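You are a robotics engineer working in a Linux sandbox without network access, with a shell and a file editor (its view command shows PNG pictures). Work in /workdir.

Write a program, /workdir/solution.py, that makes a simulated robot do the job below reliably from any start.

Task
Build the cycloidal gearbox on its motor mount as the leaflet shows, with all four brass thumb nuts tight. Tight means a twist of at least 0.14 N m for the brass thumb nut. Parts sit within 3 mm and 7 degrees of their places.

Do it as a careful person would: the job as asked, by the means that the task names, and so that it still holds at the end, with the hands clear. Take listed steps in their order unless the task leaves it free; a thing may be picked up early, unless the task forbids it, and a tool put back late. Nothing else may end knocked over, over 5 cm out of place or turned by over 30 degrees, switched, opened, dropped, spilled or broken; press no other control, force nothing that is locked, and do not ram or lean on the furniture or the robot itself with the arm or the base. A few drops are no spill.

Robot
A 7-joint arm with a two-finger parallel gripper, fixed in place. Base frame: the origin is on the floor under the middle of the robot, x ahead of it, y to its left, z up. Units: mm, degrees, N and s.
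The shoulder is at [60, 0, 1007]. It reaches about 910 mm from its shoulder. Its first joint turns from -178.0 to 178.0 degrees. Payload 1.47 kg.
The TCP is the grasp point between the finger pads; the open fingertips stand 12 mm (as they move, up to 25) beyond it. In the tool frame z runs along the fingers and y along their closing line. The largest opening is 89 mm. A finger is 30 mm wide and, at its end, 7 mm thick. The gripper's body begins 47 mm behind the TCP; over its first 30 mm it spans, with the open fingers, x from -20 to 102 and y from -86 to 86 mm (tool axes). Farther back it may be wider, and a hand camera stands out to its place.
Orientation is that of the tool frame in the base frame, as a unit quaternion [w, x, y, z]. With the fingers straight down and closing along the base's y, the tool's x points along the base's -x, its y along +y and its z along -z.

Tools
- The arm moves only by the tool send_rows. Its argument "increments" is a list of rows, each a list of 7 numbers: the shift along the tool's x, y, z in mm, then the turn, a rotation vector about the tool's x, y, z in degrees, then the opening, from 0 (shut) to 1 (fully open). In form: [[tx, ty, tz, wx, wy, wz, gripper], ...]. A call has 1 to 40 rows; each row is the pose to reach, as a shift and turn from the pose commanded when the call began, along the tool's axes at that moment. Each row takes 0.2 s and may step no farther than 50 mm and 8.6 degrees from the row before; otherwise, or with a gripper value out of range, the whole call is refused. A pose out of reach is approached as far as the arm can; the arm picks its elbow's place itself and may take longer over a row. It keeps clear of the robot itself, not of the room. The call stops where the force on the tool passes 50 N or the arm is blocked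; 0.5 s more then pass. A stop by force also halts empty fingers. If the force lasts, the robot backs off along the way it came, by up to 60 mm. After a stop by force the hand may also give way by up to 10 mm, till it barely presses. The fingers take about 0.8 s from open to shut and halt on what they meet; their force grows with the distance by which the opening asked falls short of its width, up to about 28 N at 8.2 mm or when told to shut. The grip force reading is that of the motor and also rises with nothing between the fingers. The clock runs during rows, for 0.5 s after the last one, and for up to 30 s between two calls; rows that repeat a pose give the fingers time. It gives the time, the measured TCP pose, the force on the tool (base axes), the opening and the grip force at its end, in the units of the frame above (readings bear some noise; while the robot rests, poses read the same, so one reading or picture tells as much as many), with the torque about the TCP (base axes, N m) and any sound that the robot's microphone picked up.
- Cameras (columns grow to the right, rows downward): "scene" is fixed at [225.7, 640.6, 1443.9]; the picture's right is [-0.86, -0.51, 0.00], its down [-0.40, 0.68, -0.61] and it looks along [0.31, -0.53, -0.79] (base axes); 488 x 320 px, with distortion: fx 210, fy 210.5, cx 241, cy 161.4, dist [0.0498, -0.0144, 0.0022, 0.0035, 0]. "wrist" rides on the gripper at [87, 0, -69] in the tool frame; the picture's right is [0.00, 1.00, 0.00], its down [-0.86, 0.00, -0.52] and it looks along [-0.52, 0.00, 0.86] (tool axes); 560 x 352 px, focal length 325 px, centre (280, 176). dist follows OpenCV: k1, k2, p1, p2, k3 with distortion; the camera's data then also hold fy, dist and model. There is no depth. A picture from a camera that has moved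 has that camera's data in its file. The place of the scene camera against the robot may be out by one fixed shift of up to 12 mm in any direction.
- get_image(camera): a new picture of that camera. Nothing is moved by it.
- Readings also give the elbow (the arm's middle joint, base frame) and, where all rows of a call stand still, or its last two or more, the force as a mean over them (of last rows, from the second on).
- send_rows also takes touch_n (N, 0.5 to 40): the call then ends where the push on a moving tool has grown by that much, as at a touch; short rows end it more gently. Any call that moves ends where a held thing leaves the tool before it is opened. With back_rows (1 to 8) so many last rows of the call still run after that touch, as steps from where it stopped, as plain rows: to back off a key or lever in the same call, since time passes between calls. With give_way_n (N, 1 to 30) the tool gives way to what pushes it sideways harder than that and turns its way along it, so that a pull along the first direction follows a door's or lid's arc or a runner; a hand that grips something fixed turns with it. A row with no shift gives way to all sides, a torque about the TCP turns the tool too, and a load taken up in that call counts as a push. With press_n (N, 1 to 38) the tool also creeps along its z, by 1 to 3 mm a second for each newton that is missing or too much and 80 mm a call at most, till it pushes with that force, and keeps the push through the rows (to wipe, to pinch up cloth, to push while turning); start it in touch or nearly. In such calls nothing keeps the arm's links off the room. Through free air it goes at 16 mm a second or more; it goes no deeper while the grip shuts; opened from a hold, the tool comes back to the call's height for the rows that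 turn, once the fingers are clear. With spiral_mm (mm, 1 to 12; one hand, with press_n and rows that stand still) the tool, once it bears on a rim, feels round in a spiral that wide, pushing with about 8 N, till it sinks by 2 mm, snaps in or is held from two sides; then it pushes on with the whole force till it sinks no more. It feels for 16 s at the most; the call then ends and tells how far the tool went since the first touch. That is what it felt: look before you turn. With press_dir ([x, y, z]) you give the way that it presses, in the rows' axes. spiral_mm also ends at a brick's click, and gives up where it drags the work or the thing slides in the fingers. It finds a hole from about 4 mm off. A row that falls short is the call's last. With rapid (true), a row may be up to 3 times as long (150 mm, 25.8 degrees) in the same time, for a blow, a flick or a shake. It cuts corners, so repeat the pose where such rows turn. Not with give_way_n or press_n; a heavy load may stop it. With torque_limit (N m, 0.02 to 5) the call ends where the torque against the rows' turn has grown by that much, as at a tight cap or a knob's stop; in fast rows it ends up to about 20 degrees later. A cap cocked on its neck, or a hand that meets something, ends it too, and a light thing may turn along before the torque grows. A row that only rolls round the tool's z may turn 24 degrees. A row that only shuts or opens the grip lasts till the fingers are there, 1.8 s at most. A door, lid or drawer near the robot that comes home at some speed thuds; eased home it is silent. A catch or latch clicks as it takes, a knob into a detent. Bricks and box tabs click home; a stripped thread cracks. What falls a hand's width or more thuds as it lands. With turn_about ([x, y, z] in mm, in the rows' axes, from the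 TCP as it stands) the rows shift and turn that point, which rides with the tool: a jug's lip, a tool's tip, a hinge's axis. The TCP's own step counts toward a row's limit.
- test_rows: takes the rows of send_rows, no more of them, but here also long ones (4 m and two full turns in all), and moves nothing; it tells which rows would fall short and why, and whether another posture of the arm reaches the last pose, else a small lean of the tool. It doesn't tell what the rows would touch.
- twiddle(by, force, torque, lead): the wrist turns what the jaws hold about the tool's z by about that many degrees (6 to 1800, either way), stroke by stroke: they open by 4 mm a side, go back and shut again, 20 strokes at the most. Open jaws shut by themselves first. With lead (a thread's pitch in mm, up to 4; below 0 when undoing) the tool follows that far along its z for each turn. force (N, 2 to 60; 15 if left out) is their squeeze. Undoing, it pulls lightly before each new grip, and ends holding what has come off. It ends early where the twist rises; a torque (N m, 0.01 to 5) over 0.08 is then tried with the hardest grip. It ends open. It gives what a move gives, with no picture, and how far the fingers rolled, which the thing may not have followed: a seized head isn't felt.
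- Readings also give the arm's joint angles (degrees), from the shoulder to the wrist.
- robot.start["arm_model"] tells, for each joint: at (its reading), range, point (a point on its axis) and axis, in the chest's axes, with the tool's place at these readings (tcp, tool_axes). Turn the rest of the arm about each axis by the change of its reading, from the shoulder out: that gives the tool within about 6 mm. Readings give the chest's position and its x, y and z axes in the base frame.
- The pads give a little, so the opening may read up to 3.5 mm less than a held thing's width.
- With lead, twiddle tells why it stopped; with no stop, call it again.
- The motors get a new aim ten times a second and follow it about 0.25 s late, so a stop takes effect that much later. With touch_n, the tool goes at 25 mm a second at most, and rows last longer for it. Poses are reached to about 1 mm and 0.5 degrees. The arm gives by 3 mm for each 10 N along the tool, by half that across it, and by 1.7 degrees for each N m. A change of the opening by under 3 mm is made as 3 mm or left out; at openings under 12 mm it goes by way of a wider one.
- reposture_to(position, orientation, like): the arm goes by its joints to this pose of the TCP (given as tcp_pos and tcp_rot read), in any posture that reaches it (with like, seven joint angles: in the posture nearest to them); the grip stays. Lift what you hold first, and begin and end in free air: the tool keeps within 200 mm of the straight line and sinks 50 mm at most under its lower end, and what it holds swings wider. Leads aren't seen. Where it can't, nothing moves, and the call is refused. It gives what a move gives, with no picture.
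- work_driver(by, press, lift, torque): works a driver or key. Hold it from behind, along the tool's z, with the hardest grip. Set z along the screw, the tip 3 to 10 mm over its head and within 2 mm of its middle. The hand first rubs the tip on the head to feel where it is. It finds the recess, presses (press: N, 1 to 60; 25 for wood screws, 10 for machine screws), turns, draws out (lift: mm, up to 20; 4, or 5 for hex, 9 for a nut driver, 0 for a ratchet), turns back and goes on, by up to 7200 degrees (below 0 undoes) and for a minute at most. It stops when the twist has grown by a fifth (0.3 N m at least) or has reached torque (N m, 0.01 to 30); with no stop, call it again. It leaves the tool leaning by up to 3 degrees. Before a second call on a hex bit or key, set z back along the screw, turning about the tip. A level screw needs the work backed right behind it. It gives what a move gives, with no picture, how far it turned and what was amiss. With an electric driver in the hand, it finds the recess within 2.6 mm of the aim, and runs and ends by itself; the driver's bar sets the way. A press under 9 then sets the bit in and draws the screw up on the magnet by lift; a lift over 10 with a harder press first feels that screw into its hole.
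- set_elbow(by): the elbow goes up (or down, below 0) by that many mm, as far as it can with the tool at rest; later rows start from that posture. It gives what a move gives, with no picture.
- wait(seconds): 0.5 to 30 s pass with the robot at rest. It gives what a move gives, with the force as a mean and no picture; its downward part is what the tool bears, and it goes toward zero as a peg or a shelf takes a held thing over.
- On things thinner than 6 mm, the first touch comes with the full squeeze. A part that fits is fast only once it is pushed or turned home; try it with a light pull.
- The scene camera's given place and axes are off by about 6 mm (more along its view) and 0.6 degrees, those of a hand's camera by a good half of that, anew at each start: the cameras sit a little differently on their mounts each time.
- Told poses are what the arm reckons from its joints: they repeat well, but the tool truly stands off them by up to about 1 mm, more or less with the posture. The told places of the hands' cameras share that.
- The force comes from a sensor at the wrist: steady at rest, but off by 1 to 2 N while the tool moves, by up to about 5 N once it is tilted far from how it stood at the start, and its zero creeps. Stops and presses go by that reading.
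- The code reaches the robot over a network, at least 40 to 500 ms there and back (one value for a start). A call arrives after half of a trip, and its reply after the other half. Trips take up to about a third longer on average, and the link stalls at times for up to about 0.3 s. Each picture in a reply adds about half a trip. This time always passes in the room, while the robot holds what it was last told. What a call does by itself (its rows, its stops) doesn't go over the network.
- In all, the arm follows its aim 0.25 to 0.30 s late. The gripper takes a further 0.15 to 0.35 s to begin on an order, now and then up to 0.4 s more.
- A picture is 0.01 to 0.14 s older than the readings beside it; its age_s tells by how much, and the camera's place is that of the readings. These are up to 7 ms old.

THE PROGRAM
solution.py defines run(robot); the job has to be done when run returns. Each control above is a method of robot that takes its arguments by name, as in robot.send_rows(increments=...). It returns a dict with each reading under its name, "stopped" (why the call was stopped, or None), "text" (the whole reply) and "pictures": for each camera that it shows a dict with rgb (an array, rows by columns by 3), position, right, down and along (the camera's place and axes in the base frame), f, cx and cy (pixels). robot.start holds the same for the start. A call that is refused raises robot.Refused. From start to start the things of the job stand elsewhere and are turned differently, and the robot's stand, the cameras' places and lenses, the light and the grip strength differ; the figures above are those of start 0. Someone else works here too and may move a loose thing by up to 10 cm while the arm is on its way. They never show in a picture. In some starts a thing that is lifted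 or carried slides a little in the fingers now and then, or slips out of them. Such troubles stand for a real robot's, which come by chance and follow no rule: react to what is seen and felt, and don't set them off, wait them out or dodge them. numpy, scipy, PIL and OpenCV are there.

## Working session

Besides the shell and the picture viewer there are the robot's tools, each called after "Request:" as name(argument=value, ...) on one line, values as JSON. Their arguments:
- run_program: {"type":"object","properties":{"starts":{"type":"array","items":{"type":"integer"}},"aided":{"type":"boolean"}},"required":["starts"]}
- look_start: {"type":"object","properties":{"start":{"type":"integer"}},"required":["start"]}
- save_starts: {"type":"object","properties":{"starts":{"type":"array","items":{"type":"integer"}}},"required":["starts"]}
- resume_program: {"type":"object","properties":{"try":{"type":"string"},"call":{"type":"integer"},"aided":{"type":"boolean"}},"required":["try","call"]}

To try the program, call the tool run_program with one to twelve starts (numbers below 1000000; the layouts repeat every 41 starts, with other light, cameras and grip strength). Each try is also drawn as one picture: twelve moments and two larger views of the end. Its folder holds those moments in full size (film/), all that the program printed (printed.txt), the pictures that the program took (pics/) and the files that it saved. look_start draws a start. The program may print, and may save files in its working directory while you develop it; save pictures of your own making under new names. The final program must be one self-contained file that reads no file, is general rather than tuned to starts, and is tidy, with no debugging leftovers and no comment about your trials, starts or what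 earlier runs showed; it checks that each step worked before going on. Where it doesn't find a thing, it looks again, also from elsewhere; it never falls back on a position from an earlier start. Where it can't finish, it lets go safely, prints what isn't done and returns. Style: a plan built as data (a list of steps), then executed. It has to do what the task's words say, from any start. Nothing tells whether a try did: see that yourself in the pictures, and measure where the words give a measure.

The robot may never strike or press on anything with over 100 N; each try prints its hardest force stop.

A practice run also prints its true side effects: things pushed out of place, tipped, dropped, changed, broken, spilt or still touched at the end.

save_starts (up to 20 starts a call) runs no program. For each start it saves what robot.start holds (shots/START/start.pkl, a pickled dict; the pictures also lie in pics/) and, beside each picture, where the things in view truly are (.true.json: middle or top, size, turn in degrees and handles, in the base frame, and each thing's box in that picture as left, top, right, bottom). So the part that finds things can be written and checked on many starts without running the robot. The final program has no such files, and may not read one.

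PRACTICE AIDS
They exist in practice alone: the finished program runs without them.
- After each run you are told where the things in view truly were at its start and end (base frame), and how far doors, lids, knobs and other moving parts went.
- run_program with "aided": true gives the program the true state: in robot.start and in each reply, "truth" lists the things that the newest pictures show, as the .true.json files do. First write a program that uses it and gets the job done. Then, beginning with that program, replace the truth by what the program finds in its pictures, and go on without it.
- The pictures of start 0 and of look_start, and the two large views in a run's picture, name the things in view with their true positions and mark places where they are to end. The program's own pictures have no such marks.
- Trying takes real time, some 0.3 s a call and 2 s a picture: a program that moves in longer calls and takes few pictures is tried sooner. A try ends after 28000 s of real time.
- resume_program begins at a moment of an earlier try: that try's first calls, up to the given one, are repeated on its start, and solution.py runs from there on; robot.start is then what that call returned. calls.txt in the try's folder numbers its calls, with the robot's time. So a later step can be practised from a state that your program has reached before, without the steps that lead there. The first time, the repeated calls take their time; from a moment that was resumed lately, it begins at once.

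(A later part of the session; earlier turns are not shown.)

```bash
cd /workdir && cat src/45*; sed -n 1,230p src/50*
```

```text
# ---------------------------------------------------------------- grasps

APPROACH = 60.0          # the last of the way down is felt for
FINGER_HALF = 15.0
TILTS = -70.0, 28.0      # so far the hand can lean either way just over the mat


@dataclass(eq=False)
class Seat:
    kind: Kind
    at: np.ndarray        # where the part's foot ends, in the mount's frame
    entry: float          # height at which its foot first meets what guides it
    twists: tuple = (0,)  # turns at which it is offered

    def pose(self, mount):
        return np.r_[placed(self.at, mount), mount[3]]


@dataclass
class Grasp:
    thing: Thing
    yaw: float
    tilt: float
    offset: np.ndarray    # the thing's foot in the tool frame
    twist: float          # the thing's yaw less the tool's
    width: float
    worth: float
    direct: bool = False     # whether the thing can go to its seat as it is held
    righting: float = 0.0    # change of tilt that stands a fallen thing up
    slack: float = 0.0       # so much wider the fingers are as they come down

    def point(self, pose, yaw):
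        """Where the TCP stands when the thing is at a pose."""
        return pose[:3] - attitude(yaw, self.tilt) @ self.offset

    def carried(self, point, yaw, tilt):
        """The thing as it is when the tool is at a pose."""
        return replace(self.thing, pose=np.r_[point + attitude(yaw, tilt) @ self.offset, yaw + self.twist],
                       lean=self.thing.lean - polar(tilt - self.tilt, self.twist)[0])


def upright_grasp(thing, yaw, tilt, shift):
    """A leaning hand takes a low thing with the lower corners of its fingers; a shifted one, with their edges."""
    kind, axes = thing.kind, attitude(yaw, tilt)
    lean, tips = max(abs(axes[2, 0]), 1e-6), kind.tips + 2 * bool(shift)
    aside, ahead = np.sign(tilt) * max(0.0, FINGER_HALF - (tips - kind.ledge - 1) / lean), shift
    if kind in DISCS and thing.square and tilt:
        ahead = -max(placed(kind.outline, [0, 0, 0, thing.pose[3] - yaw]), key=lambda row: row[1])[0]
    offset = [aside, 0, tip_reach(kind.width)] + polar(ahead, yaw, -tips) @ axes
    direct = thing.square and not shift and (-15 if kind is PIN else 0) <= tilt <= 0
    return Grasp(thing, yaw, tilt, offset, thing.pose[3] - yaw, kind.width, -abs(offset[0]) / 3, direct)


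def upright_grasps(thing):
    plumb, tilted = [(0, 0), (0, -9), (0, 9)], [(tilt, 0) for tilt in (8, 16, *range(-10, -50, -5))]
    if thing.kind in DISCS and thing.square:
        families = [(90, 180 / 7, plumb), (0, 180 / 7, tilted)]
    else:
        families = [(0, 10 if thing.square else 22.5, plumb + [(-5, 0)] + tilted)]
    for first, period, manners in families:
        for yaw in yaws_round(easy_yaw(thing.pose), thing.pose[3] + first, period, 162):
            yield from (upright_grasp(thing, yaw, *manner) for manner in manners)


def righting(thing, twist, tilt):
    """The change of tilt after which a fallen thing settles on its foot, or an upturned one on its side, and its worth."""
    rests = thing.kind.rests
    goals = (rests[-2], 360 - rests[-2]) if thing.lean > 150 else (0,) if 180 in rests else (0, 180)
    needed = [tilt + polar(thing.lean - goal, twist)[0] for goal in goals]
    short, final = min((abs(each - np.clip(each, *TILTS)), np.clip(each, *TILTS)) for each in needed)
    return (final - tilt, 30 - short / 5) if short < (1 if thing.kind is PIN else 31) else (0.0, 0.0)


def fallen_grasps(thing, floor):
    """Grasps across the widest piece of a fallen thing: the pads have to reach past its axis."""
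    piece = thing.kind.body[0]
    width = 2 * np.hypot(*piece[0, :2])
    axis = thing.points(np.arange(piece[0, 2] + 0.5, piece[-1, 2])[:, None] * UP)
    for yaw in yaws_round(easy_yaw(thing.pose), thing.pose[3], 30 if thing.lean == 180 else 180, 162):
        twist = 0 if thing.lean == 180 else thing.pose[3] - yaw
        for tilt in (28, 20, 10, 0, -15, -30, -45, -62):
            axes, (turn, worth) = attitude(yaw, tilt), righting(thing, twist, tilt)
            for station, aside in product(axis[3::10] if len(axis) > 12 else [axis.mean(0)], (-12, -6, 0, 6, 12)):
                edge = station + np.array([[-FINGER_HALF - aside], [FINGER_HALF - aside]]) * axes[:, 0]
                depth = min(6, (edge[:, 2].min() - floor - 1.3) / -axes[2, 2])
                tips = edge.mean(0) + depth * axes[:, 2]
                x, _, z = ((axis - tips) @ axes).T
                held = ((np.abs(x) < FINGER_HALF) & (z < 0) & (z > -30)).sum()
                offset = (thing.pose[:3] - tips) @ axes + tip_reach(width) * UP
                grasp = Grasp(thing, yaw, tilt, offset, twist, width, worth + min(held, 12) / 2, righting=turn)
                corner = attitude(yaw, tilt + turn)[2] @ [FINGER_HALF * np.sign(tilt + turn), 0, tip_reach(width)]
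                fall = grasp.carried(np.zeros(3), yaw, tilt + turn).points(thing.kind.hull)[:, 2].min() - corner
                grasp.worth -= max(fall, 0) * (5 if thing.kind is PIN else 1)
                if held >= 5 and z.min() > -55:
                    yield grasp


def yaws_round(middle, first, period, span):
    return np.arange(middle - span + (first - middle + span) % period, middle + span, period)


def seating(bench, seat, grasp):
    """The merit of the best tool yaw at which a thing held so goes to its seat, and that yaw."""
    kind, goal = seat.kind, seat.pose(bench.mount)
    middle, choices = easy_yaw(goal), []
    for yaw in yaws_round(middle, goal[3] - (grasp.twist if kind.period else 0), kind.period or 45, 150):
        point = grasp.point(goal, yaw)
        if in_reach(point + 20 * UP, yaw, grasp.tilt, spare=0):
            room = bench.room(point, yaw, grasp.tilt, kind.width + 6)
            if room > 0.5:
                choices.append((min(room, 4) - ((yaw - middle) / 90) ** 2, yaw))
    return max(choices, default=None)


def ways_to_take(bench, thing):
    """All grasps of a thing that are in reach."""
    for grasp in fallen_grasps(thing, bench.floor(thing.middle[None])[0]) if thing.lean else upright_grasps(thing):
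        point = grasp.point(thing.pose, grasp.yaw)
        if grasp.width < 70 and all(in_reach(point + z * UP, grasp.yaw, grasp.tilt) for z in (0, APPROACH)):
            yield from (replace(grasp, slack=slack) for slack in (14, 7))


def plan_grasp(bench, thing, seat):
    """The roomiest easy grasp; one that also serves at the seat is preferred."""
    def ease(grasp):
        tried = sum(np.exp(-((grasp.yaw - yaw) / 40) ** 2) for yaw in bench.tries(thing))
        rolled = (grasp.yaw - easy_yaw(thing.pose)) / 90
        return grasp.worth + grasp.slack / 2 - rolled ** 2 - abs(grasp.tilt) / 5 - 10 * tried

    best = -np.inf, None
    for grasp in sorted(ways_to_take(bench, thing), key=ease, reverse=True):
        if ease(grasp) + 6 + 24 * grasp.direct <= best[0]:
            continue
        room = bench.room(grasp.point(thing.pose, grasp.yaw), grasp.yaw, grasp.tilt, grasp.width + grasp.slack, thing)
        merit = ease(grasp) + min(room, 12) / 2 - 8 * max(0, 3 - room)
        if grasp.direct and merit + 24 > best[0]:
            seated = seating(bench, seat, grasp)
            grasp.direct, merit = bool(seated), merit + (20 + seated[0] if seated else 0)
        if room > -4 and merit > best[0]:
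            best = merit, grasp
    if best[1] is None:
        raise Trouble(f"the hand cannot get at the {thing.kind.name}")
    return best[1]


def drawn_in(point, yaw, tilt, spare=6.0):
    """The point, or else the nearest one toward the shoulder that is in reach."""
    points = (point + polar(way, easy_yaw(point)) for way in range(0, 300, 5))
    return next((point for point in points if in_reach(point, yaw, tilt, spare)), point)


def route(start, end, bends=2):
    """Poses [x, y, z, yaw, tilt] that lead to the end without leaving the arm's reach."""
    if not bends or all(in_reach(pose[:3], *pose[3:], spare=2) for pose in np.linspace(start, end, 12)[1:]):
        return [end]
    middle = (start + end) / 2
    middle[:3] = drawn_in(middle[:3], *middle[3:], spare=40)
    return route(start, middle, bends - 1) + route(middle, end, bends - 1)


# ---------------------------------------------------------------- the work

TRAVEL_HEIGHTS = 950.0, 1020.0, 1100.0
ATTEMPTS = 7
PUSH = 10.0
SLIDE = 4.5              # so far a part may hang lower in the fingers than it was gripped
HOME = 1.8               # a part whose top is felt this near its right height is in place
PITCH = 1.0
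NUT_TORQUE, LEAST_TORQUE = 0.21, 0.17
# Views of the mount that calibrate the hand camera: roll, tilt, distance, pixel.
MOUNT_VIEWS = [(0, -28, 190, (0, 0)), (0, 0, 260, (150, -60)), (0, 0, 260, (-150, -60)), (-120, 0, 200, (0, 0)),
               (-60, 0, 180, (0, -60)), (120, 0, 200, (0, 0)), (60, 0, 230, (0, 70)), (0, 0, 200, (0, 0))]
# Places that together show the mat: to the right of the mount, and beyond it.
MAT_VIEWS = [(-200, -110, 0), (-200, 70, 0), (0, 150, 0), (230, 70, 0), (230, -110, 0), (0, -150, 0)]


class Job:
    def __init__(self, robot):
        self.robot, self.hand = robot, Hand(robot)
        self.bench = None
        self.grasp = None        # how the thing in the hand is held
        self.presented = None    # the last seat to which a part was brought
        self.retries = 0         # how often the present step has gone amiss
        self.lost_at = {}        # for each kind, where one was last known to be

    # ------------------------------------------------------------ getting about

    def is_free(self, start, end):
        """Whether the hand, and what it holds, pass well clear of everything between two poses."""
        bench, grasp = self.bench, self.grasp
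        for *point, yaw, tilt in np.linspace(start, end, 2 + int(np.abs(end - start).max() / 12)):
            if not grasp:
                room = bench.room(point, yaw, tilt, FULL_OPENING) - 30
            else:
                hull = grasp.carried(point, yaw, tilt).points(grasp.thing.kind.hull)
                room = min(bench.room(point, yaw, tilt, grasp.width, grasp.thing), bench.clearance(hull, grasp.thing),
                           hull[:, 2].min() - bench.mount[2])
            if room < 14:
                return False
        return True

    def travel(self, point, yaw, tilt, **manner):
        """Goes through free air to a pose over a point. A part is carried low, so that it cannot fall far."""
        hand = self.hand
        for z in np.arange(hand.at[2], hand.at[2] + 280, 8) if self.grasp else TRAVEL_HEIGHTS:
            start = np.r_[drawn_in(np.r_[hand.at[:2], max(z, hand.at[2])], hand.yaw, hand.tilt), hand.yaw, hand.tilt]
            end = np.r_[drawn_in(np.r_[point[:2], max(z, point[2])], yaw, tilt), yaw, tilt]
            poses = [start] + route(start, end)
            if all(map(self.is_free, poses, poses[1:])):
                break
        for pose in poses if start[2] > hand.at[2] + 5 else poses[1:]:
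            hand.move(pose[:3], *pose[3:], **(manner if pose is end else {}))
            if abs(hand.joints[2]) > (60 if self.grasp else 25):
                self.raise_elbow()

    def raise_elbow(self):
        hand = self.hand
        high = drawn_in(np.r_[hand.at[:2], max(hand.at[2], TRAVEL_HEIGHTS[0] + 30 * hand.holding)], hand.yaw, hand.tilt)
        if high[2] > hand.at[2] + 5:
            hand.move(high)
        with suppress(self.robot.Refused):
            hand.square_up(high, hand.yaw, hand.tilt)
        hand.stand(2)

    def look_over(self, aim):
        """Takes a wide picture of the bench round a place."""
        yaw, tilt = easy_yaw(aim), easy_tilt(aim)
        self.hand.opening = FULL_OPENING
        self.travel(viewpoint(aim, 420, yaw, tilt), yaw, tilt, rest=3)
        return self.hand.look()

    def look_down(self, point, yaw, tilt):
        self.hand.opening = FULL_OPENING
        self.travel(point, yaw, tilt, rest=4)
        return self.hand.look()

    def outlooks(self, aim, thing, tilts, distances, pixel=(0, 0)):
        """Poses from which a place can be seen, as (merit, point, yaw, tilt)."""
        for distance, yaw, tilt in product(distances, easy_yaw(aim) + np.arange(-150, 151, 15), tilts):
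            point = viewpoint(aim, distance, yaw, tilt, pixel)
            sight = np.linspace(aim, point + attitude(yaw, tilt) @ CAMERA_AT, 30)[1:]
            merit = min(self.bench.clearance(sight, thing), 25) + 2 * min(self.bench.room(point, yaw, tilt, FULL_OPENING), 25)
            merit += 100 * in_reach(point, yaw, tilt) - abs(yaw - easy_yaw(point)) / 20 - distance / 12
            yield merit, point, yaw, tilt

    def look_from(self, point, yaw, tilt):
        self.hand.opening = FULL_OPENING
        self.travel(point, yaw, tilt)
        self.hand.move(drawn_in(point, yaw, tilt), rest=4, touch_n=10)
        return self.hand.look()

    def look_round(self, aim):
        """Takes four near pictures of a place, from sides as unlike as can be."""
        def merit(outlook):
            along = [attitude(yaw, tilt) @ CAMERA_AXES[:, 2] for *_, yaw, tilt in (outlook, *chosen)]
            return outlook[0] + 150 * min((np.linalg.norm(along[0] - other) for other in along[1:]), default=0) ** 0.5

        outlooks, chosen = list(self.outlooks(aim, None, (0, easy_tilt(aim) / 2, easy_tilt(aim)), (280, 340))), []
        reached = [outlook for outlook in outlooks if in_reach(*outlook[1:]) and self.bench.room(*outlook[1:], FULL_OPENING) > 15]
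        for _ in range(4):
            chosen.append(max(reached or outlooks, key=merit))
        chosen.sort(key=lambda outlook: outlook[2], reverse=self.hand.yaw > easy_yaw(aim))
        return [self.look_from(*outlook[1:]) for outlook in chosen]

    # ------------------------------------------------------------ finding

    def sight_mount(self):
        hand, bearing = self.hand, mat_bearing(self.robot.start["pictures"]["scene"])
        hand.opening = FULL_OPENING
        hand.rise(TRAVEL_HEIGHTS[-1])
        for swing in (0, -30, 30, -60, 60):
            aim = SHOULDER * [1, 1, 0] + polar(550, bearing + swing, BENCH_Z)
            hand.square_up(viewpoint(aim, 460, easy_yaw(aim), -25), easy_yaw(aim), -25)
            view = hand.look_at(aim, 450, easy_yaw(aim), -25)
            for _, pose in spot(view, MOUNT, aim, 330, 2.0, 0.5):
                return refine([view], MOUNT, pose, windows=(4.0, 2.0))[0]
        raise Trouble("the motor mount is not seen")

    def find_mount(self):
        """Measures the mount, and with it the hand camera, by sight and by a touch on its washer."""
        hand, mount = self.hand, self.sight_mount()
        centre = mount[:3] + PLATE * UP
        views = [hand.look_at(centre, distance, easy_yaw(centre) + roll, tilt, pixel)
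                 for roll, tilt, distance, pixel in MOUNT_VIEWS]
        hand.lens, mount = calibrate(views, mount)
        mount[3] = shaft_flat(views[0], mount)
        hand.opening = 24
        touching = mount[:3] + (WASHER + tip_reach(hand.opening)) * UP
        hand.move(touching + 45 * UP, rest=2)
        if not hand.move(touching + 5 * UP, touch_n=4) or hand.creep(-10 * UP, 2):
            raise Trouble("the mount is not felt where it is seen")
        higher = hand.at[2] - touching[2]
        hand.lens[:3] -= higher * CAMERA_AXES[2]
        self.bench = Bench(mount + [0, 0, higher, 0])
        dbg("lens", hand.lens, "mount", self.bench.mount, higher)

    def mat_places(self):
        mount = self.bench.mount
        facing = easy_yaw(mount) + 90
        return placed(MAT_VIEWS, [*mount[:3], facing + wrap(mount[3] - facing, 90)])

    def survey(self):
        for aim in self.mat_places():
            self.bench.take_in(self.look_over(aim), LOOSE)
        self.bench.find_leaflet()

    def search(self, kind, places):
        """Looks over some places, then closely, till all things of a kind are in clear sight."""
        bench = self.bench
        for aim in places:
            if bench.lacks(kind) and kind is not PIN:
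                bench.take_in(self.look_over(aim), [kind])
        for aim in places:
            if bench.lacks(kind) and kind is not RACK:
                views = self.look_round(aim)
                doubtful = [thing for thing in bench.all(kind) if thing.score <= CLEAR_SIGHT]
                bench.remove(*doubtful)
                for thing in bench.strays(views, kind, aim, 150) + doubtful:
                    bench.add(thing)
        dbg("search", [(t.kind.name[:6], t.lean, *map(int, t.middle), round(float(t.score), 2)) for t in bench.all(kind)])

    def lose(self, thing, where):
        self.bench.remove(thing)
        self.lost_at[thing.kind] = [np.r_[where[:2], self.bench.mount[2]], *self.lost_at.get(thing.kind, [])[-1:]]

    def measure(self, thing, seat):
        """Looks at a standing thing from above; gives the picture if it is still there."""
        bench, kind = self.bench, thing.kind
        if kind is RACK:
            view = self.look_down(thing.pose, easy_yaw(thing.pose) + 30 * (len(bench.tried) % 3), -10)
        else:
            grasp = plan_grasp(bench, thing, seat)
            view = self.look_down(grasp.point(thing.pose, grasp.yaw), grasp.yaw, min(grasp.tilt, 0))
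        for score, pose in match(view, kind, thing.pose[:3], 14, 0.6 if kind.half[1] < 30 else 1.0)[:1]:
            dbg("look", score)
            if score > 0.75 or (score > 0.6 and has_colour(view, kind, pose)):
                thing.pose = refine([view], kind, pose)[0]
                thing.square = kind is RACK or len(bench.tries(thing)) < 2
                dbg("A", "Up", thing.pose)
                return view
        return None

    def examine(self, thing):
        """Looks all round a thing that may not stand level; tells whether it is still there."""
        bench, kind = self.bench, thing.kind
        views = self.look_round(thing.middle)
        bench.remove(thing)
        score, pose = standing(views, kind, thing.middle - kind.height / 2 * UP)
        over = pose[2] - bench.floor(pose[None, :3] + 5 * UP)[0] if score else 0
        dbg("standing", score, pose, over)
        if score > 0.6 and over > -kind.height / 2:
            thing.pose, thing.lean = pose, 0
            thing.square = score > 0.7 and abs(pose[2] - bench.mount[2]) < 1.5 and len(bench.tries(thing)) < 2
            if kind is NUT and over < -2:
                thing.pose[2], thing.lean = pose[2] - over + kind.height, 180
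        else:
            strays = [stray for stray in bench.strays(views, kind, thing.middle, 25 + kind.size) if bench.may_rest(stray)]
            if not strays:
                return False
            thing.pose, thing.lean = strays[0].pose, strays[0].lean
            dbg("lying", strays[0].score, thing.middle, thing.pose[3], thing.lean)
        bench.things.append(thing)
        return True

    def locate(self, kind, seat):
        """A loose thing of that kind that has just been measured, and the picture of it."""
        bench = self.bench
        for _ in range(4):
            self.search(kind, self.lost_at.get(kind, []))
            if not any(thing.score > CLEAR_SIGHT for thing in bench.all(kind)) and (kind in self.lost_at or not bench.all(kind)):
                self.search(kind, self.mat_places())
            if not bench.all(kind):
                break
            thing = max(bench.all(kind), key=lambda thing: thing.score + (apart(thing.middle, bench.mount) < 70))
            view = self.measure(thing, seat) if thing.square else self.examine(thing)
            if view:
                thing.score = 1.0 - 0.12 * len(bench.tries(thing))
                return thing, view
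            bench.tried.append((thing.middle, self.hand.yaw))
            self.lose(thing, thing.middle)
        raise Trouble(f"no loose {kind.name} is found")

    def next_pin(self, seat):
        """A pin that has fallen, if it can be had, or else one from the rack."""
        bench = self.bench
        rack, view = self.locate(RACK, seat)
        bench.racked = [hole for hole in RACK_HOLES
                        if any(score > 0.5 for score, _ in match(view, PIN, placed(hole, rack.pose), 3, 0.5))]
        if self.retries:
            self.search(PIN, self.lost_at.get(PIN, []))
```

```bash
cd /workdir && sed -n 231,530p src/50*
```

```text
        if not bench.racked or (bench.all(PIN) and not bench.lacks(PIN) and self.retries < 3):
            return self.locate(PIN, seat)[0]
        hole = bench.racked.pop(len(bench.tried) % len(bench.racked))
        return Thing(PIN, np.r_[placed(hole, rack.pose), rack.pose[3]])

    # ------------------------------------------------------------ taking and setting down

    def held_pose(self):
        return np.r_[self.hand.at + self.hand.axes @ self.grasp.offset, self.hand.yaw + self.grasp.twist]

    def take(self, grasp):
        hand, thing, name = self.hand, grasp.thing, grasp.thing.kind.name
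        point, opening = grasp.point(thing.pose, grasp.yaw), grasp.width + grasp.slack
        dbg("take", thing.pose, "roll", grasp.yaw - easy_yaw(point), "tilt", grasp.tilt, grasp.righting, grasp.direct, "room", self.bench.room(point, grasp.yaw, grasp.tilt, opening, thing), opening, grasp.offset)
        if apart(hand.at, point) > 20 or abs(hand.yaw - grasp.yaw) > 20 or hand.at[2] < TRAVEL_HEIGHTS[0] - 10:
            self.travel(point, grasp.yaw, max(grasp.tilt, easy_tilt(point)))
        hand.opening = opening
        self.bench.tried.append((thing.middle, grasp.yaw))
        hand.move(point + APPROACH * UP, grasp.yaw, grasp.tilt, rest=3)
        if not hand.move(point, grasp.yaw, grasp.tilt, touch_n=4) and hand.at[2] > point[2] + (2 if thing.square else 5):
            raise Trouble(f"the hand met something over the {name}")
        self.grasp = grasp
        hand.grip(0)
        grasp.offset = (thing.pose[:3] - hand.at) @ hand.axes * [1, 0, 1]
        grasp.twist += grasp.yaw - hand.yaw
        width = hand.width
        fits = grasp.width - (3.5 if thing.square else 4.5) < width < grasp.width + (3.5 if thing.square else 6)
        if not fits or not hand.creep(20 * UP, 15, step=5):
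            hand.grip(opening)
            raise Trouble(f"the {name} does not come up" if fits else f"the fingers stopped {width:.0f} mm apart on the {name}")
        self.bench.tried.pop()

    def set_down(self):
        """Stands the held thing on a roomy place of the mat."""
        hand, bench, grasp = self.hand, self.bench, self.grasp
        thing, place = grasp.thing, bench.free_spot(hand.at, grasp.thing)
        tilt, opening = grasp.tilt + grasp.righting, grasp.width + 10

        def landing(yaw):
            carried = grasp.carried(np.zeros(3), yaw, tilt)
            return place - np.r_[carried.middle[:2], carried.points(thing.kind.hull)[:, 2].min()]

        def merit(yaw):
            point = landing(yaw)
            room = min(bench.room(point, yaw, tilt, opening, thing), 25)
            ease = min(stretch(point, yaw, tilt), 320) / 10 - abs(yaw - easy_yaw(place)) / 15 - abs(yaw - hand.yaw) / 20
            return room + ease + 100 * in_reach(point + APPROACH * UP, yaw, tilt)

        yaw = max(easy_yaw(place) + np.arange(-120, 121, 20), key=merit)
        point = landing(yaw)
        self.travel(point + APPROACH * UP * bool(grasp.righting), yaw, max(tilt, easy_tilt(point)))
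        hand.move(point + (APPROACH if tilt else 20) * UP, yaw, tilt, rest=1)
        if hand.move(point + 8 * UP, touch_n=4):
            hand.creep(-20 * UP, 1.5)
        dbg("set down", self.held_pose(), hand.at - point, "roll", yaw - easy_yaw(place), tilt, hand.joints)
        thing.pose, thing.lean = np.r_[place, hand.yaw + grasp.twist], 0
        bench.remove(thing)
        bench.things.append(thing)
        self.let_go(opening)
        hand.move([*hand.at[:2], TRAVEL_HEIGHTS[0] - 10], tilt=max(tilt, easy_tilt(point)))

    def let_go(self, opening):
        hand = self.hand
        hand.grip(opening)
        self.grasp = None
        hand.move(drawn_in(hand.at + APPROACH * UP, hand.yaw, hand.tilt), rest=2)

    def fetch(self, seat):
        """Gets a part into the hand as its seat needs it, by way of a better place where need be."""
        for _ in range(6):
            thing = self.next_pin(seat) if seat.kind is PIN else self.locate(seat.kind, seat)[0]
            if thing.kind is FLANGE and plan_grasp(self.bench, thing, seat).direct:
                _, *pose = max(self.outlooks(thing.pose[:3], thing, (18,), (240, 290, 340), (0, 60)), key=lambda outlook: outlook[0])
                thing.pose[3] = flange_yaw(self.look_from(*pose), thing.pose)
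            self.take(plan_grasp(self.bench, thing, seat))
            if self.grasp.direct:
                return
            self.set_down()
        raise Trouble(f"the {seat.kind.name} cannot be held as its seat needs it")

    # ------------------------------------------------------------ building

    def present(self, seat):
        """Carries the part over its seat and gives the tool's yaw. A large part may have turned on the way."""
        hand, grasp, goal = self.hand, self.grasp, seat.pose(self.bench.mount)
        _, yaw = seating(self.bench, seat, grasp)
        if apart(hand.at, goal) > 160:
            self.travel(grasp.point(goal, yaw) + polar(125, heading(hand.at - goal[:3])), yaw, grasp.tilt)
        self.presented = seat
        self.travel(grasp.point(goal, yaw), yaw, grasp.tilt, pace=16)
        hand.move(grasp.point(goal, yaw) + (max(seat.entry, STUD_TOP) - seat.at[2] + 12) * UP, rest=2)
        if seat.kind in (*DISCS, COVER):
            view, held = hand.look(), self.held_pose()
            for score, pose in match(view, seat.kind, held[:3], 9, 0.8, held[3] + np.arange(-21, 22, 3))[:1]:
                turned = refine([view], seat.kind, pose, rise=3)[0][3] - held[3]
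                dbg("in hand", score, refine([view], seat.kind, pose, rise=3)[0] - held)
                if score > 0.3:
                    grasp.twist, yaw = grasp.twist + turned, yaw - turned
        return yaw

    def short_of(self, seat):
        return self.held_pose()[2] - seat.pose(self.bench.mount)[2]

    def offer(self, seat, yaw):
        """Lowers the part toward its seat till it bears; gives how far it is from home."""
        hand, home = self.hand, self.grasp.point(seat.pose(self.bench.mount), yaw)
        over = np.r_[home[:2], min(hand.at[2] + 4.5, home[2] + seat.entry - seat.at[2] + 8)]
        hand.rise(over[2])
        hand.move(over, yaw, self.grasp.tilt, rest=3)
        hand.creep((home[2] - 0.6 - hand.at[2]) * UP, 0.55 * seat.kind.push, step=0.24 * seat.kind.push)
        dbg("offer", (self.held_pose() - seat.pose(self.bench.mount))[:3])
        return self.short_of(seat)

    def work_home(self, seat, yaw):
        """Offers the part at each of its turns, then presses and feels round where it went deepest.

        Gives the tool's yaw in the middle of the part's play."""
        depths = []
        for twist in seat.twists:
            depths.append((self.offer(seat, yaw + twist), twist))
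            if depths[-1][0] < SLIDE:
                break
        for _, twist in sorted(depths)[:3]:
            if abs(self.hand.yaw - yaw - twist) > 1:
                self.offer(seat, yaw + twist)
            for width in (0, 3, 4.5, 0, 3):
                force = PUSH if self.short_of(seat) < seat.entry - seat.at[2] - 5 else seat.kind.push
                if width and self.short_of(seat) > SLIDE:
                    self.hand.press(force, 3, spiral_mm=width)
                    dbg("spiral", (self.held_pose() - seat.pose(self.bench.mount))[:3])
                elif not width and self.short_of(seat) > 1.2:
                    self.hand.press(force, 9)
                    dbg("pressed", (self.held_pose() - seat.pose(self.bench.mount))[:3])
            if self.short_of(seat) <= SLIDE:
                return yaw + twist + 4 * np.sign(twist)
        raise Trouble(f"the {seat.kind.name} stays {self.short_of(seat):.0f} mm over its seat")

    def square_cam(self):
        """Draws the seated disc sideways, so that the flat of its cam lies on that of the shaft."""
        hand, middle = self.hand, self.hand.at
        hand.move(middle - polar(3, self.bench.mount[3]), rest=2)
        dbg("nudge", (hand.at - middle) @ spin(self.bench.mount[3]), hand.force @ spin(self.bench.mount[3]))
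        hand.move(middle - polar(0.3, self.bench.mount[3]), rest=1)

    def feel_top(self, seat):
        """Feels for the part in its seat with the fingertips; gives how much too high it stands."""
        hand, kind, goal = self.hand, seat.kind, seat.pose(self.bench.mount)
        yaw = hand.yaw if apart(hand.at, goal) < 10 else easy_yaw(goal)
        top = goal[:3] + (kind.height + tip_reach(kind.probe)) * UP
        if kind in (RED_CAM, BLUE_CAM):
            top[:2] = self.bench.mount[:2]
        if apart(hand.at, goal) >= 10:
            self.travel(top, yaw, 0)
        hand.opening = kind.probe
        hand.move(top + 50 * UP, yaw, 0, rest=3)
        if hand.move(top + 5 * UP, touch_n=3) and hand.creep(-9 * UP, 2, step=1.5):
            hand.rise(top[2] + 50)
            dbg("felt nothing")
            return -np.inf
        if HOME < hand.at[2] - top[2] < SLIDE + 1 and kind is not NUT:
            hand.press(PUSH, 9)
        high = hand.at[2] - top[2]
        dbg("felt", high)
        hand.rise(top[2] + 50)
        return high

    def sits(self, seat):
        """Whether the part is felt in its place. One that stands too high is taken off again."""
        high, goal = self.feel_top(seat), seat.pose(self.bench.mount)
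        self.presented = None
        if abs(high) < HOME:
            self.bench.build_in(seat.kind, goal)
        elif high > 0:
            self.take(plan_grasp(self.bench, Thing(seat.kind, goal + [0, 0, 0.7 * high, 0], square=False), seat))
            self.set_down()
        return abs(high) < HOME

    def fit_part(self, stages, finish=None):
        """Takes a part through its stages, of which the last is its seat."""
        seat = stages[-1]
        if self.presented is seat and self.sits(seat):
            return
        self.fetch(seat)
        yaw = self.present(seat)
        for stage in stages:
            yaw = self.work_home(stage, yaw)
        if finish:
            finish(self)
        self.bench.remove(self.grasp.thing)
        self.let_go(seat.kind.width + 6)
        if not self.sits(seat):
            raise Trouble(f"the {seat.kind.name} is not felt in its place")

    def start_nut(self, seat):
        """Leaves the fingers round a nut that stands on the stud."""
        hand, on_thread = self.hand, seat.entry - seat.at[2] - 1
        high = self.feel_top(seat) if self.presented is seat else -np.inf
        if high > -HOME:
            hand.grip(NUT.width + 12)
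            point = seat.pose(self.bench.mount)[:3] + (high + NUT.tips + tip_reach(NUT.width)) * UP
            if not hand.move(point, touch_n=4):
                raise Trouble("the hand met something over the stud")
            return
        self.fetch(seat)
        if self.offer(seat, self.present(seat)) > on_thread:
            felt = hand.press(8, 3, spiral_mm=3)
            dbg("spiral", felt[18:40], (self.held_pose() - seat.pose(self.bench.mount))[:3])
            if self.short_of(seat) > on_thread and "held from two sides" not in felt:
                raise Trouble("the thumb nut does not find its stud")
        self.bench.remove(self.grasp.thing)
        self.grasp = None

    def screw_on(self, seat):
        self.start_nut(seat)
        for _ in range(7):
            stopped = self.hand.twiddle(by=1800, lead=PITCH, torque=NUT_TORQUE)
            if stopped:
                break
        self.let_go(NUT.width + 10)
        slipping = re.search(r"at about ([\d.]+) N m", stopped)
        if "torque asked" not in stopped and not (slipping and float(slipping[1]) >= LEAST_TORQUE):
            raise Trouble(f"the thumb nut did not get tight: {stopped or 'the twist did not rise'}")
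        if abs(self.feel_top(seat)) > HOME:
            raise Trouble("the thumb nut is not felt down on the cover")
        self.bench.build_in(NUT, seat.pose(self.bench.mount))

    # ------------------------------------------------------------ when things go amiss

    def clear_hand(self):
        """Leaves the hand empty and in free air."""
        hand, grasp = self.hand, self.grasp
        if hand.at[2] < TRAVEL_HEIGHTS[0] - APPROACH:
            hand.move(drawn_in(hand.at + APPROACH * UP, hand.yaw, hand.tilt), touch_n=25)
        if hand.holding:
            self.set_down()
        elif grasp:
            self.lose(grasp.thing, hand.at)
            self.bench.fallen.add(grasp.thing.kind)
            self.grasp = None

    def attempt(self, step):
        """Does a step, afresh where it goes amiss; tells whether it is done."""
        if self.bench:
            self.bench.tried.clear()
        for self.retries in range(ATTEMPTS + 1):
            try:
                if self.retries:
                    self.clear_hand()
                if self.retries < ATTEMPTS:
                    step.action(self, *step.arguments)
                    return True
            except (Trouble, self.robot.Refused) as trouble:
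                print(f"{step.what}: {trouble}")
        return False


# ---------------------------------------------------------------- the plan

@dataclass(eq=False)
class Step:
    what: str
    action: object
    arguments: tuple = ()


def fitting(kind, at, entry, finish=None, which=""):
    return Step(f"fit {kind.name}{which}", Job.fit_part, ([Seat(kind, at, entry)], finish))


def layer(cam, disc, throw, z, which):
    at = np.array([throw, 0, z])
    return [fitting(cam, at, SHAFT_TOP), fitting(BUSH, at, z + 9, which=which),
            fitting(disc, at, z + 9, Job.square_cam)]


PLAN = [
    Step("find the motor mount", Job.find_mount),
    Step("find the parts", Job.survey),
    *layer(RED_CAM, ORANGE_DISC, THROW, WASHER, " 1"),
    *layer(BLUE_CAM, TEAL_DISC, -THROW, WASHER + 9, " 2"),
    *[fitting(PIN, polar(PIN_CIRCLE, 45 * k, PLATE - 10), WASHER + 18, which=f" {k + 1}") for k in range(8)],
    Step("fit output flange", Job.fit_part,
         ([Seat(FLANGE, np.array([-THROW, 0, WASHER + 9]), WASHER + 18, (0, 8.6, -8.6, 17.1, -17.1, 25.7)),
           Seat(FLANGE, (WASHER + 1) * UP, WASHER + 9, (0, 3, -3))],)),
    fitting(COVER, POST_TOP * UP, WASHER + 1 + FLANGE.height),
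    *[Step(f"screw on thumb nut {k + 1}", Job.screw_on,
           (Seat(NUT, polar(STUD_CIRCLE, angle, POST_TOP + COVER.ledge), STUD_TOP),))
      for k, angle in enumerate((45, 225, 135, 315))],
]


def run(robot):
    job = Job(robot)
    for number, step in enumerate(PLAN):
        if not job.attempt(step):
            print("Not done:", "; ".join(step.what for step in PLAN[number:]))
            return
    print("The gearbox is built and its four thumb nuts are tight.")
```

```bash
cd /workdir && for f in dev/rec.py dev/t_slip2.py dev/t_short.py dev/cases.py dev/ed.py dev/lg.sh dev/seg.sh dev/show.py dev/last.py dev/util.py; do echo "#### $f"; cat $f; done
```

```text
#### dev/rec.py


# ---- dev wrapper
import pickle as _pk, time as _tm, traceback as _tb
class _Rec:
    def __init__(s, robot):
        s._r=robot; s.start=robot.start; s.Refused=robot.Refused; s.log=[('start',{},s._slim(robot.start))]; s.n=0
    def _slim(s,r):
        r=dict(r)
        if r.get('pictures'):
            r['pictures']={c:{**p,'rgb':cv2.imencode('.png',np.asarray(p['rgb']))[1]} for c,p in r['pictures'].items()}
        return r
    def __getattr__(s,name):
        def call(**kw):
            try: r=getattr(s._r,name)(**kw)
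            except s.Refused as e:
                s.log.append((name,kw,{'refused':str(e)})); dbg('REFUSED',name,e); raise
            s.n+=1; s.log.append((name,kw,{**s._slim(r),'n':s.n}))
            if name!='get_image' and 'tcp_pos' in r:
                o={k:v for k,v in kw.items() if k not in('increments','position','orientation','like')}
                _LOG.append(f"   #{s.n} {name[:4]} t{r['time_s']} {r['tcp_pos']} F{r['contact_force']} Mz{r['moment'][2]} w{r['width']} j3={r['joint angles'][2]} j7={r['joint angles'][6]} {o or ''} {(r['stopped'] or '').replace('stopped in row','row').replace('the force on the tool changed by as much as was asked','TOUCH').split('; the commanded')[0][:200]}")
            return r
        return call
_LOG=[]; _R=None
def dbg(*a):
    _LOG.append(f"@{_R.n if _R else 0} "+' '.join(str(np.round(x,2)) if isinstance(x,(np.ndarray,float,np.floating)) else str(x) for x in a))
np.set_printoptions(suppress=True,linewidth=200)
_run=run
_KINDS={k.name:k for k in list(globals().values()) if isinstance(k,Kind)}
_RESUME=globals().get('RESUME'); _DONE=[0]
def _dump(job,done):
    b=job.bench; t=lambda L:[(x.kind.name,x.pose,x.score) for x in L if not x.lean]
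    _pk.dump(dict(done=done,lens=job.hand.lens,opening=job.hand.opening,bench={**{k:v for k,v in b.__dict__.items() if k!='grid'},'things':t(b.things),'built':t(b.built)}),open(f'state_{_R.n}.pkl','wb'))
    dbg('=== state',_R.n,'done',done)
def _restore(job):
    st=_pk.load(open(f'/workdir/runs/{_RESUME[0]}/state_{_RESUME[1]}.pkl','rb')); _R.n=_RESUME[1]
    job.bench=Bench(st['bench']['mount']); job.bench.__dict__.update(st['bench']); job.hand.lens=st['lens']; job.hand.opening=st['opening']; _DONE[0]=st['done']
    for n in('things','built'): setattr(job.bench,n,[Thing(_KINDS[a],b,c) for a,b,c in st['bench'][n]])
_att=Job.attempt; _print=print
def print(*a): str(a[0]).endswith('dropped') or _print(*[str(x)[:150] if not str(x).startswith(('Trace',' ')) else x for x in a]); dbg('PRINT',*a)
def _attempt(job,step):
    if _RESUME and job.bench is None: _restore(job)
    i=PLAN.index(step) if step in PLAN else 50
    if i<_DONE[0] or i in globals().get('SKIP',()): return True
    dbg('--- step',i,step.what); ok=_att(job,step)
    if job.bench and i in globals().get('DUMP',(1,15)): _dump(job,i+1)
    return ok
Job.attempt=_attempt
def run(robot):
    global _R
    _R=_Rec(robot); t=_tm.time(); c=_tm.process_time()
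    try: _run(_R)
    except Exception: _print(_tb.format_exc()[-500:]); dbg(_tb.format_exc())
    finally:
        _pk.dump(_R.log,open('rec.pkl','wb')); open('log.txt','w').write('\n'.join(_LOG)+'\n')
        print('real s',round(_tm.time()-t),'cpu',round(_tm.process_time()-c))
#### dev/t_slip2.py

_S=dict(left=0,way=None,rng=None)
_send=Hand.send; _take=Job.take; _att0=Job.attempt; _offer=Job.offer
def _a(job,step):
    _S['left']=DROPS.get(PLAN.index(step),0); _S['job']=job; return _att0(job,step)
def _t(job,grasp):
    _take(job,grasp); _S['way']=None
    if _S['rng'] is None: _S['rng']=np.random.default_rng(int(job.bench.mount[0]*100)+SEED)
    if grasp.direct and _S['left']:
        _S['left']-=1; _S['way']=_S['rng'].uniform(0,apart(job.hand.at,job.bench.mount)+40)
def _o(job,*a): _S['way']=None; return _offer(job,*a)
def _s(h,rows,**o):
    if _S['way'] is not None and h.holding:
        d=[np.linalg.norm(r[:3]) for r in rows]
        if d[-1]>_S['way']:
            k=max(0,int(np.argmax(np.array(d)>_S['way']))-1); _S['way']=None; g=(h.width+6)/FULL_OPENING; kind=_S['job'].grasp.thing.kind
            rows=(list(rows)+[rows[-1]]*5)[:k+5]
            h.note(h.robot.send_rows(increments=[[*map(float,r),g*(i>=k)] for i,r in enumerate(rows)])); h.width=0; h.stand(8)
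            r=h.robot.get_image(camera='scene'); T=[t for t in r.get('truth') or [] if kind.name.split()[0] in t['name'] and kind.name.split()[-1] in t['name']]
            dbg('DROP',kind.name,0.0,h.at,'->',' '.join(f"{[int(c) for c in t['centre']]}t{t['tilt']}" for t in sorted(T,key=lambda t:np.linalg.norm(h.at-t['centre'])) if kind is not PIN or t['tilt']>10))
            raise Trouble('dropped')
        _S['way']-=d[-1]
    return _send(h,rows,**o)
Hand.send=_s; Job.take=_t; Job.attempt=_a; Job.offer=_o
SEED=0
DROPS={i:2 for i in range(2,8)}; SKIP=range(8,22)
DROPS={8:1,9:1,16:1,17:1,18:2,19:2}; SKIP=(2,3,4,5,6,7,10,11,12,13,14,15,20,21)
ATTEMPTS=5
def run(robot):
    job=Job(robot)
    for step in PLAN:
        if not job.attempt(step): print('FAILED',step.what)
    print('The end')
#### dev/t_short.py
SKIP=(19,20,21)
#### dev/cases.py
import sys,os; sys.path.insert(0,'/workdir/dev')
from util import *; from drops import drops; import sol as S
def bench_at(run,n):
    ns=sorted(int(f.split('_')[-1][:-4]) for f in glob.glob(f'/workdir/runs/{run}/state_*.pkl')); st=state(run,min(k for k in ns if k>=n))
    b=S.Bench(st['bench']['mount']); b.__dict__.update(st['bench'])
    for k in('things','built'): setattr(b,k,[S.Thing(S._KINDS[a],p,c) for a,p,c in st['bench'][k] if not (k=='built' and p[2]==740)])
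    return b,st['lens']
def build(pref):
    out=[]; last=None
    for d in drops(pref):
        if d['tilt'] is None: continue
        if d['run']!=last: L=rec(d['run']); last=d['run']
        P=[(r['n'],r['pictures']['wrist'],r.get('truth')) for n,k,r in L if n=='get_image' and r['n']>=d['n']-2 and 'wrist' in r['pictures']][:7]
        d['pics']=[P[0][1]]+[p for _,p,_ in P[2:]]; d['truth']=list({(t['name'],*t['centre']):t for _,_,T in P for t in T or []}.values()); out.append(d)
    pickle.dump(out,open(f'/workdir/dev/cases_{pref}.pkl','wb'))
def cases(name,pref='028'):
    f=f'/workdir/dev/cases_{pref}.pkl'
    if not os.path.exists(f): build(pref)
    out=[d for d in pickle.load(open(f,'rb')) if d['name']==name]
    for d in out:
        d['bench'],lens=bench_at(d['run'],d['n']); d['views']=[S.View(p,lens,88.8) for p in d['pics']]
    return out
if __name__=='__main__':
    C=cases(sys.argv[1]); print([(i,int(d['crel'][2]),int(d['tilt'])) for i,d in enumerate(C)])
    ims=[]
    for i in map(int,sys.argv[2].split(',')):
        for v in C[i]['views']: ims.append(overlay(v,[np.r_[C[i]['c'],0,0,0][None]],C[i]['c'],half=48,scale=2,gamma=0.9))
        cv2.putText(ims[-6],str(i),(2,12),0,0.45,(255,255,0))
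    montage(ims,6)
#### dev/ed.py
def sub(p,*pairs):
    p='/workdir/src/'+p; s=open(p).read()
    for a,b in zip(pairs[::2],pairs[1::2]):
        assert a in s,a
        s=s.replace(a,b)
    open(p,'w').write(s)
def cut(p,a,b,new):
    p='/workdir/src/'+p; s=open(p).read(); i=s.index(a); j=s.index(b,i) if b else len(s)
    open(p,'w').write(s[:i]+new+s[j:])
#### dev/lg.sh
#!/bin/bash
grep "^@" /workdir/runs/$1/log.txt | sed -E 's/array\(//g; s/np.float64\(//g; s/([0-9]\.[0-9]{2})[0-9]+/\1/g; s/[(),]//g; s/ +/ /g' | cut -c1-${2:-160}
#### dev/seg.sh
#!/bin/bash
# seg.sh RUN a b [width]: log between calls
awk -v a=$2 -v b=$3 '{n=$1; gsub(/[@#]/,"",n); if (n+0>=a && n+0<=b) print}' /workdir/runs/$1/log.txt | sed -E 's/array\(//g; s/np.float64\(//g; s/([0-9]\.[0-9]{1})[0-9]+/\1/g; s/[(),]//g; s/ +/ /g; s/ send t[0-9.]+//; s/ Mz[-0-9.]+//' | cut -c1-${4:-150}
#### dev/show.py
import sys; sys.path.insert(0,'/workdir/dev')
from util import *
run=sys.argv[1]; P=pics(run); ns=[int(x) for x in sys.argv[2].split(',')]
crop=[int(x) for x in sys.argv[3].split(',')] if len(sys.argv)>3 else [0,0,560,352]
sc=float(sys.argv[4]) if len(sys.argv)>4 else 1
ns=[min(P,key=lambda k:abs(k-n)) for n in ns]; print(ns)
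montage([P[n][0]['rgb'][crop[1]:crop[3],crop[0]:crop[2]] for n in ns],int(sys.argv[5]) if len(sys.argv)>5 else 2,scale=sc,gamma=0.8)
#### dev/last.py
# last.py RUN word a b ... : crops of the pictures between calls a..b round the true place of a part (nearest pictures)
import sys; sys.path.insert(0,'/workdir/dev')
from util import *; import sol as S
ims=[]
for arg in sys.argv[1:]:
    run,pt,a,b=arg.split(':'); L=rec(run); lens=pickle.load(open(sorted(glob.glob(f'/workdir/runs/{run}/state_3?.pkl'))[0],'rb'))['lens']; c=np.array(pt.split(','),float)
    vs=[(r['n'],S.View(r['pictures']['wrist'],lens,88.8)) for n,k,r in L if n=='get_image' and int(a)<=r['n']<=int(b) and 'wrist' in r['pictures']]
    for n,v in [x for x in vs if x[1].shows(c[None])[0]][:4]:
        im=overlay(v,[np.r_[c,0,0,0][None]],c,half=60,scale=2,gamma=0.8); cv2.putText(im,f"{run[9:]} #{n}",(2,12),0,0.45,(255,255,0)); ims.append(im)
montage(ims,6)
#### dev/util.py
import pickle, numpy as np, cv2, json, glob
from scipy.spatial.transform import Rotation as Rot
np.set_printoptions(suppress=True,precision=3,linewidth=180)
def ray(p,u,v):
    K=np.array([[p['f'],0,p['cx']],[0,p.get('fy',p['f']),p['cy']],[0,0,1]])
    x,y=cv2.undistortPoints(np.array([[[u,v]]],float),K,np.array(p.get('dist',np.zeros(5)))).ravel()
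    return p['right']*x+p['down']*y+p['along']
def onz(p,u,v,z):
    r=ray(p,u,v); return p['position']+r*(z-p['position'][2])/r[2]
def load(f,cam='wrist'):
    r,l=pickle.load(open(f,'rb')); return r['pictures'][cam],l
def montage(ims,n,name='pics/a.png',scale=1,gamma=1):
    ims=[np.dstack([i]*3) if i.ndim==2 else i for i in ims]
    ims=[cv2.resize(i,None,fx=scale,fy=scale,interpolation=cv2.INTER_CUBIC if scale>1 else cv2.INTER_AREA) for i in ims]
    h=max(i.shape[0] for i in ims); w=max(i.shape[1] for i in ims)
    ims=[np.pad(i,((0,h-i.shape[0]),(0,w-i.shape[1]),(0,0))) for i in ims]
    while len(ims)%n: ims.append(ims[0]*0)
    m=np.vstack([np.hstack(ims[i:i+n]) for i in range(0,len(ims),n)])
    m=(255*(np.clip(m,0,255)/255.)**gamma).astype(np.uint8)
    cv2.imwrite('/workdir/'+name,m[:,:,::-1])
def rec(run):
    """calls of a try: list of (name, args, reply) with pictures decoded; index = call number"""
    L=pickle.load(open(f'/workdir/runs/{run}/rec.pkl','rb')); L=[x for x in L if 'refused' not in x[2]]; last=None
    for n,k,r in L:
        if 'tcp_pos' in r: last=r
        else: r['last']=last
        for p in (r.get('pictures') or {}).values(): p['rgb']=cv2.imdecode(p['rgb'],1)
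    return L
def truth(L):
    th={}
    for n,k,r in L:
        for x in r.get('truth') or []: th[(x['name'],*x['centre'])]=x
    return list(th.values())

def pics(run):
    """{call number: (wrist picture, last readings)}"""
    return {r['n']:(r['pictures']['wrist'],r['last']) for n,k,r in rec(run) if n=='get_image' and 'wrist' in r['pictures']}
def overlay(view,rows_list,centre,half=40,scale=8,gamma=0.7):
    """zoomed crop round a 3D point with outlines drawn"""
    c=np.round(view.project(np.asarray(centre,float)[None])[0]).astype(int)
    im=np.pad(view.rgb,((200,200),(200,200),(0,0)))[c[1]+200-half:c[1]+200+half,c[0]+200-half:c[0]+200+half]
    im=np.clip(cv2.resize(im,None,fx=scale,fy=scale,interpolation=cv2.INTER_CUBIC),0,255)
    im=np.ascontiguousarray((255*(im/max(im.max(),1))**gamma).astype(np.uint8))
    for rows,col in zip(rows_list,[(255,255,0),(0,255,255),(255,0,255)]):
        for p in (view.project(rows[:,:3])-c+half+0.5)*scale-0.5: cv2.circle(im,(int(round(p[0])),int(round(p[1]))),1,col,-1)
    return im
def state(run,n): return pickle.load(open(f'/workdir/runs/{run}/state_{n}.pkl','rb'))
```

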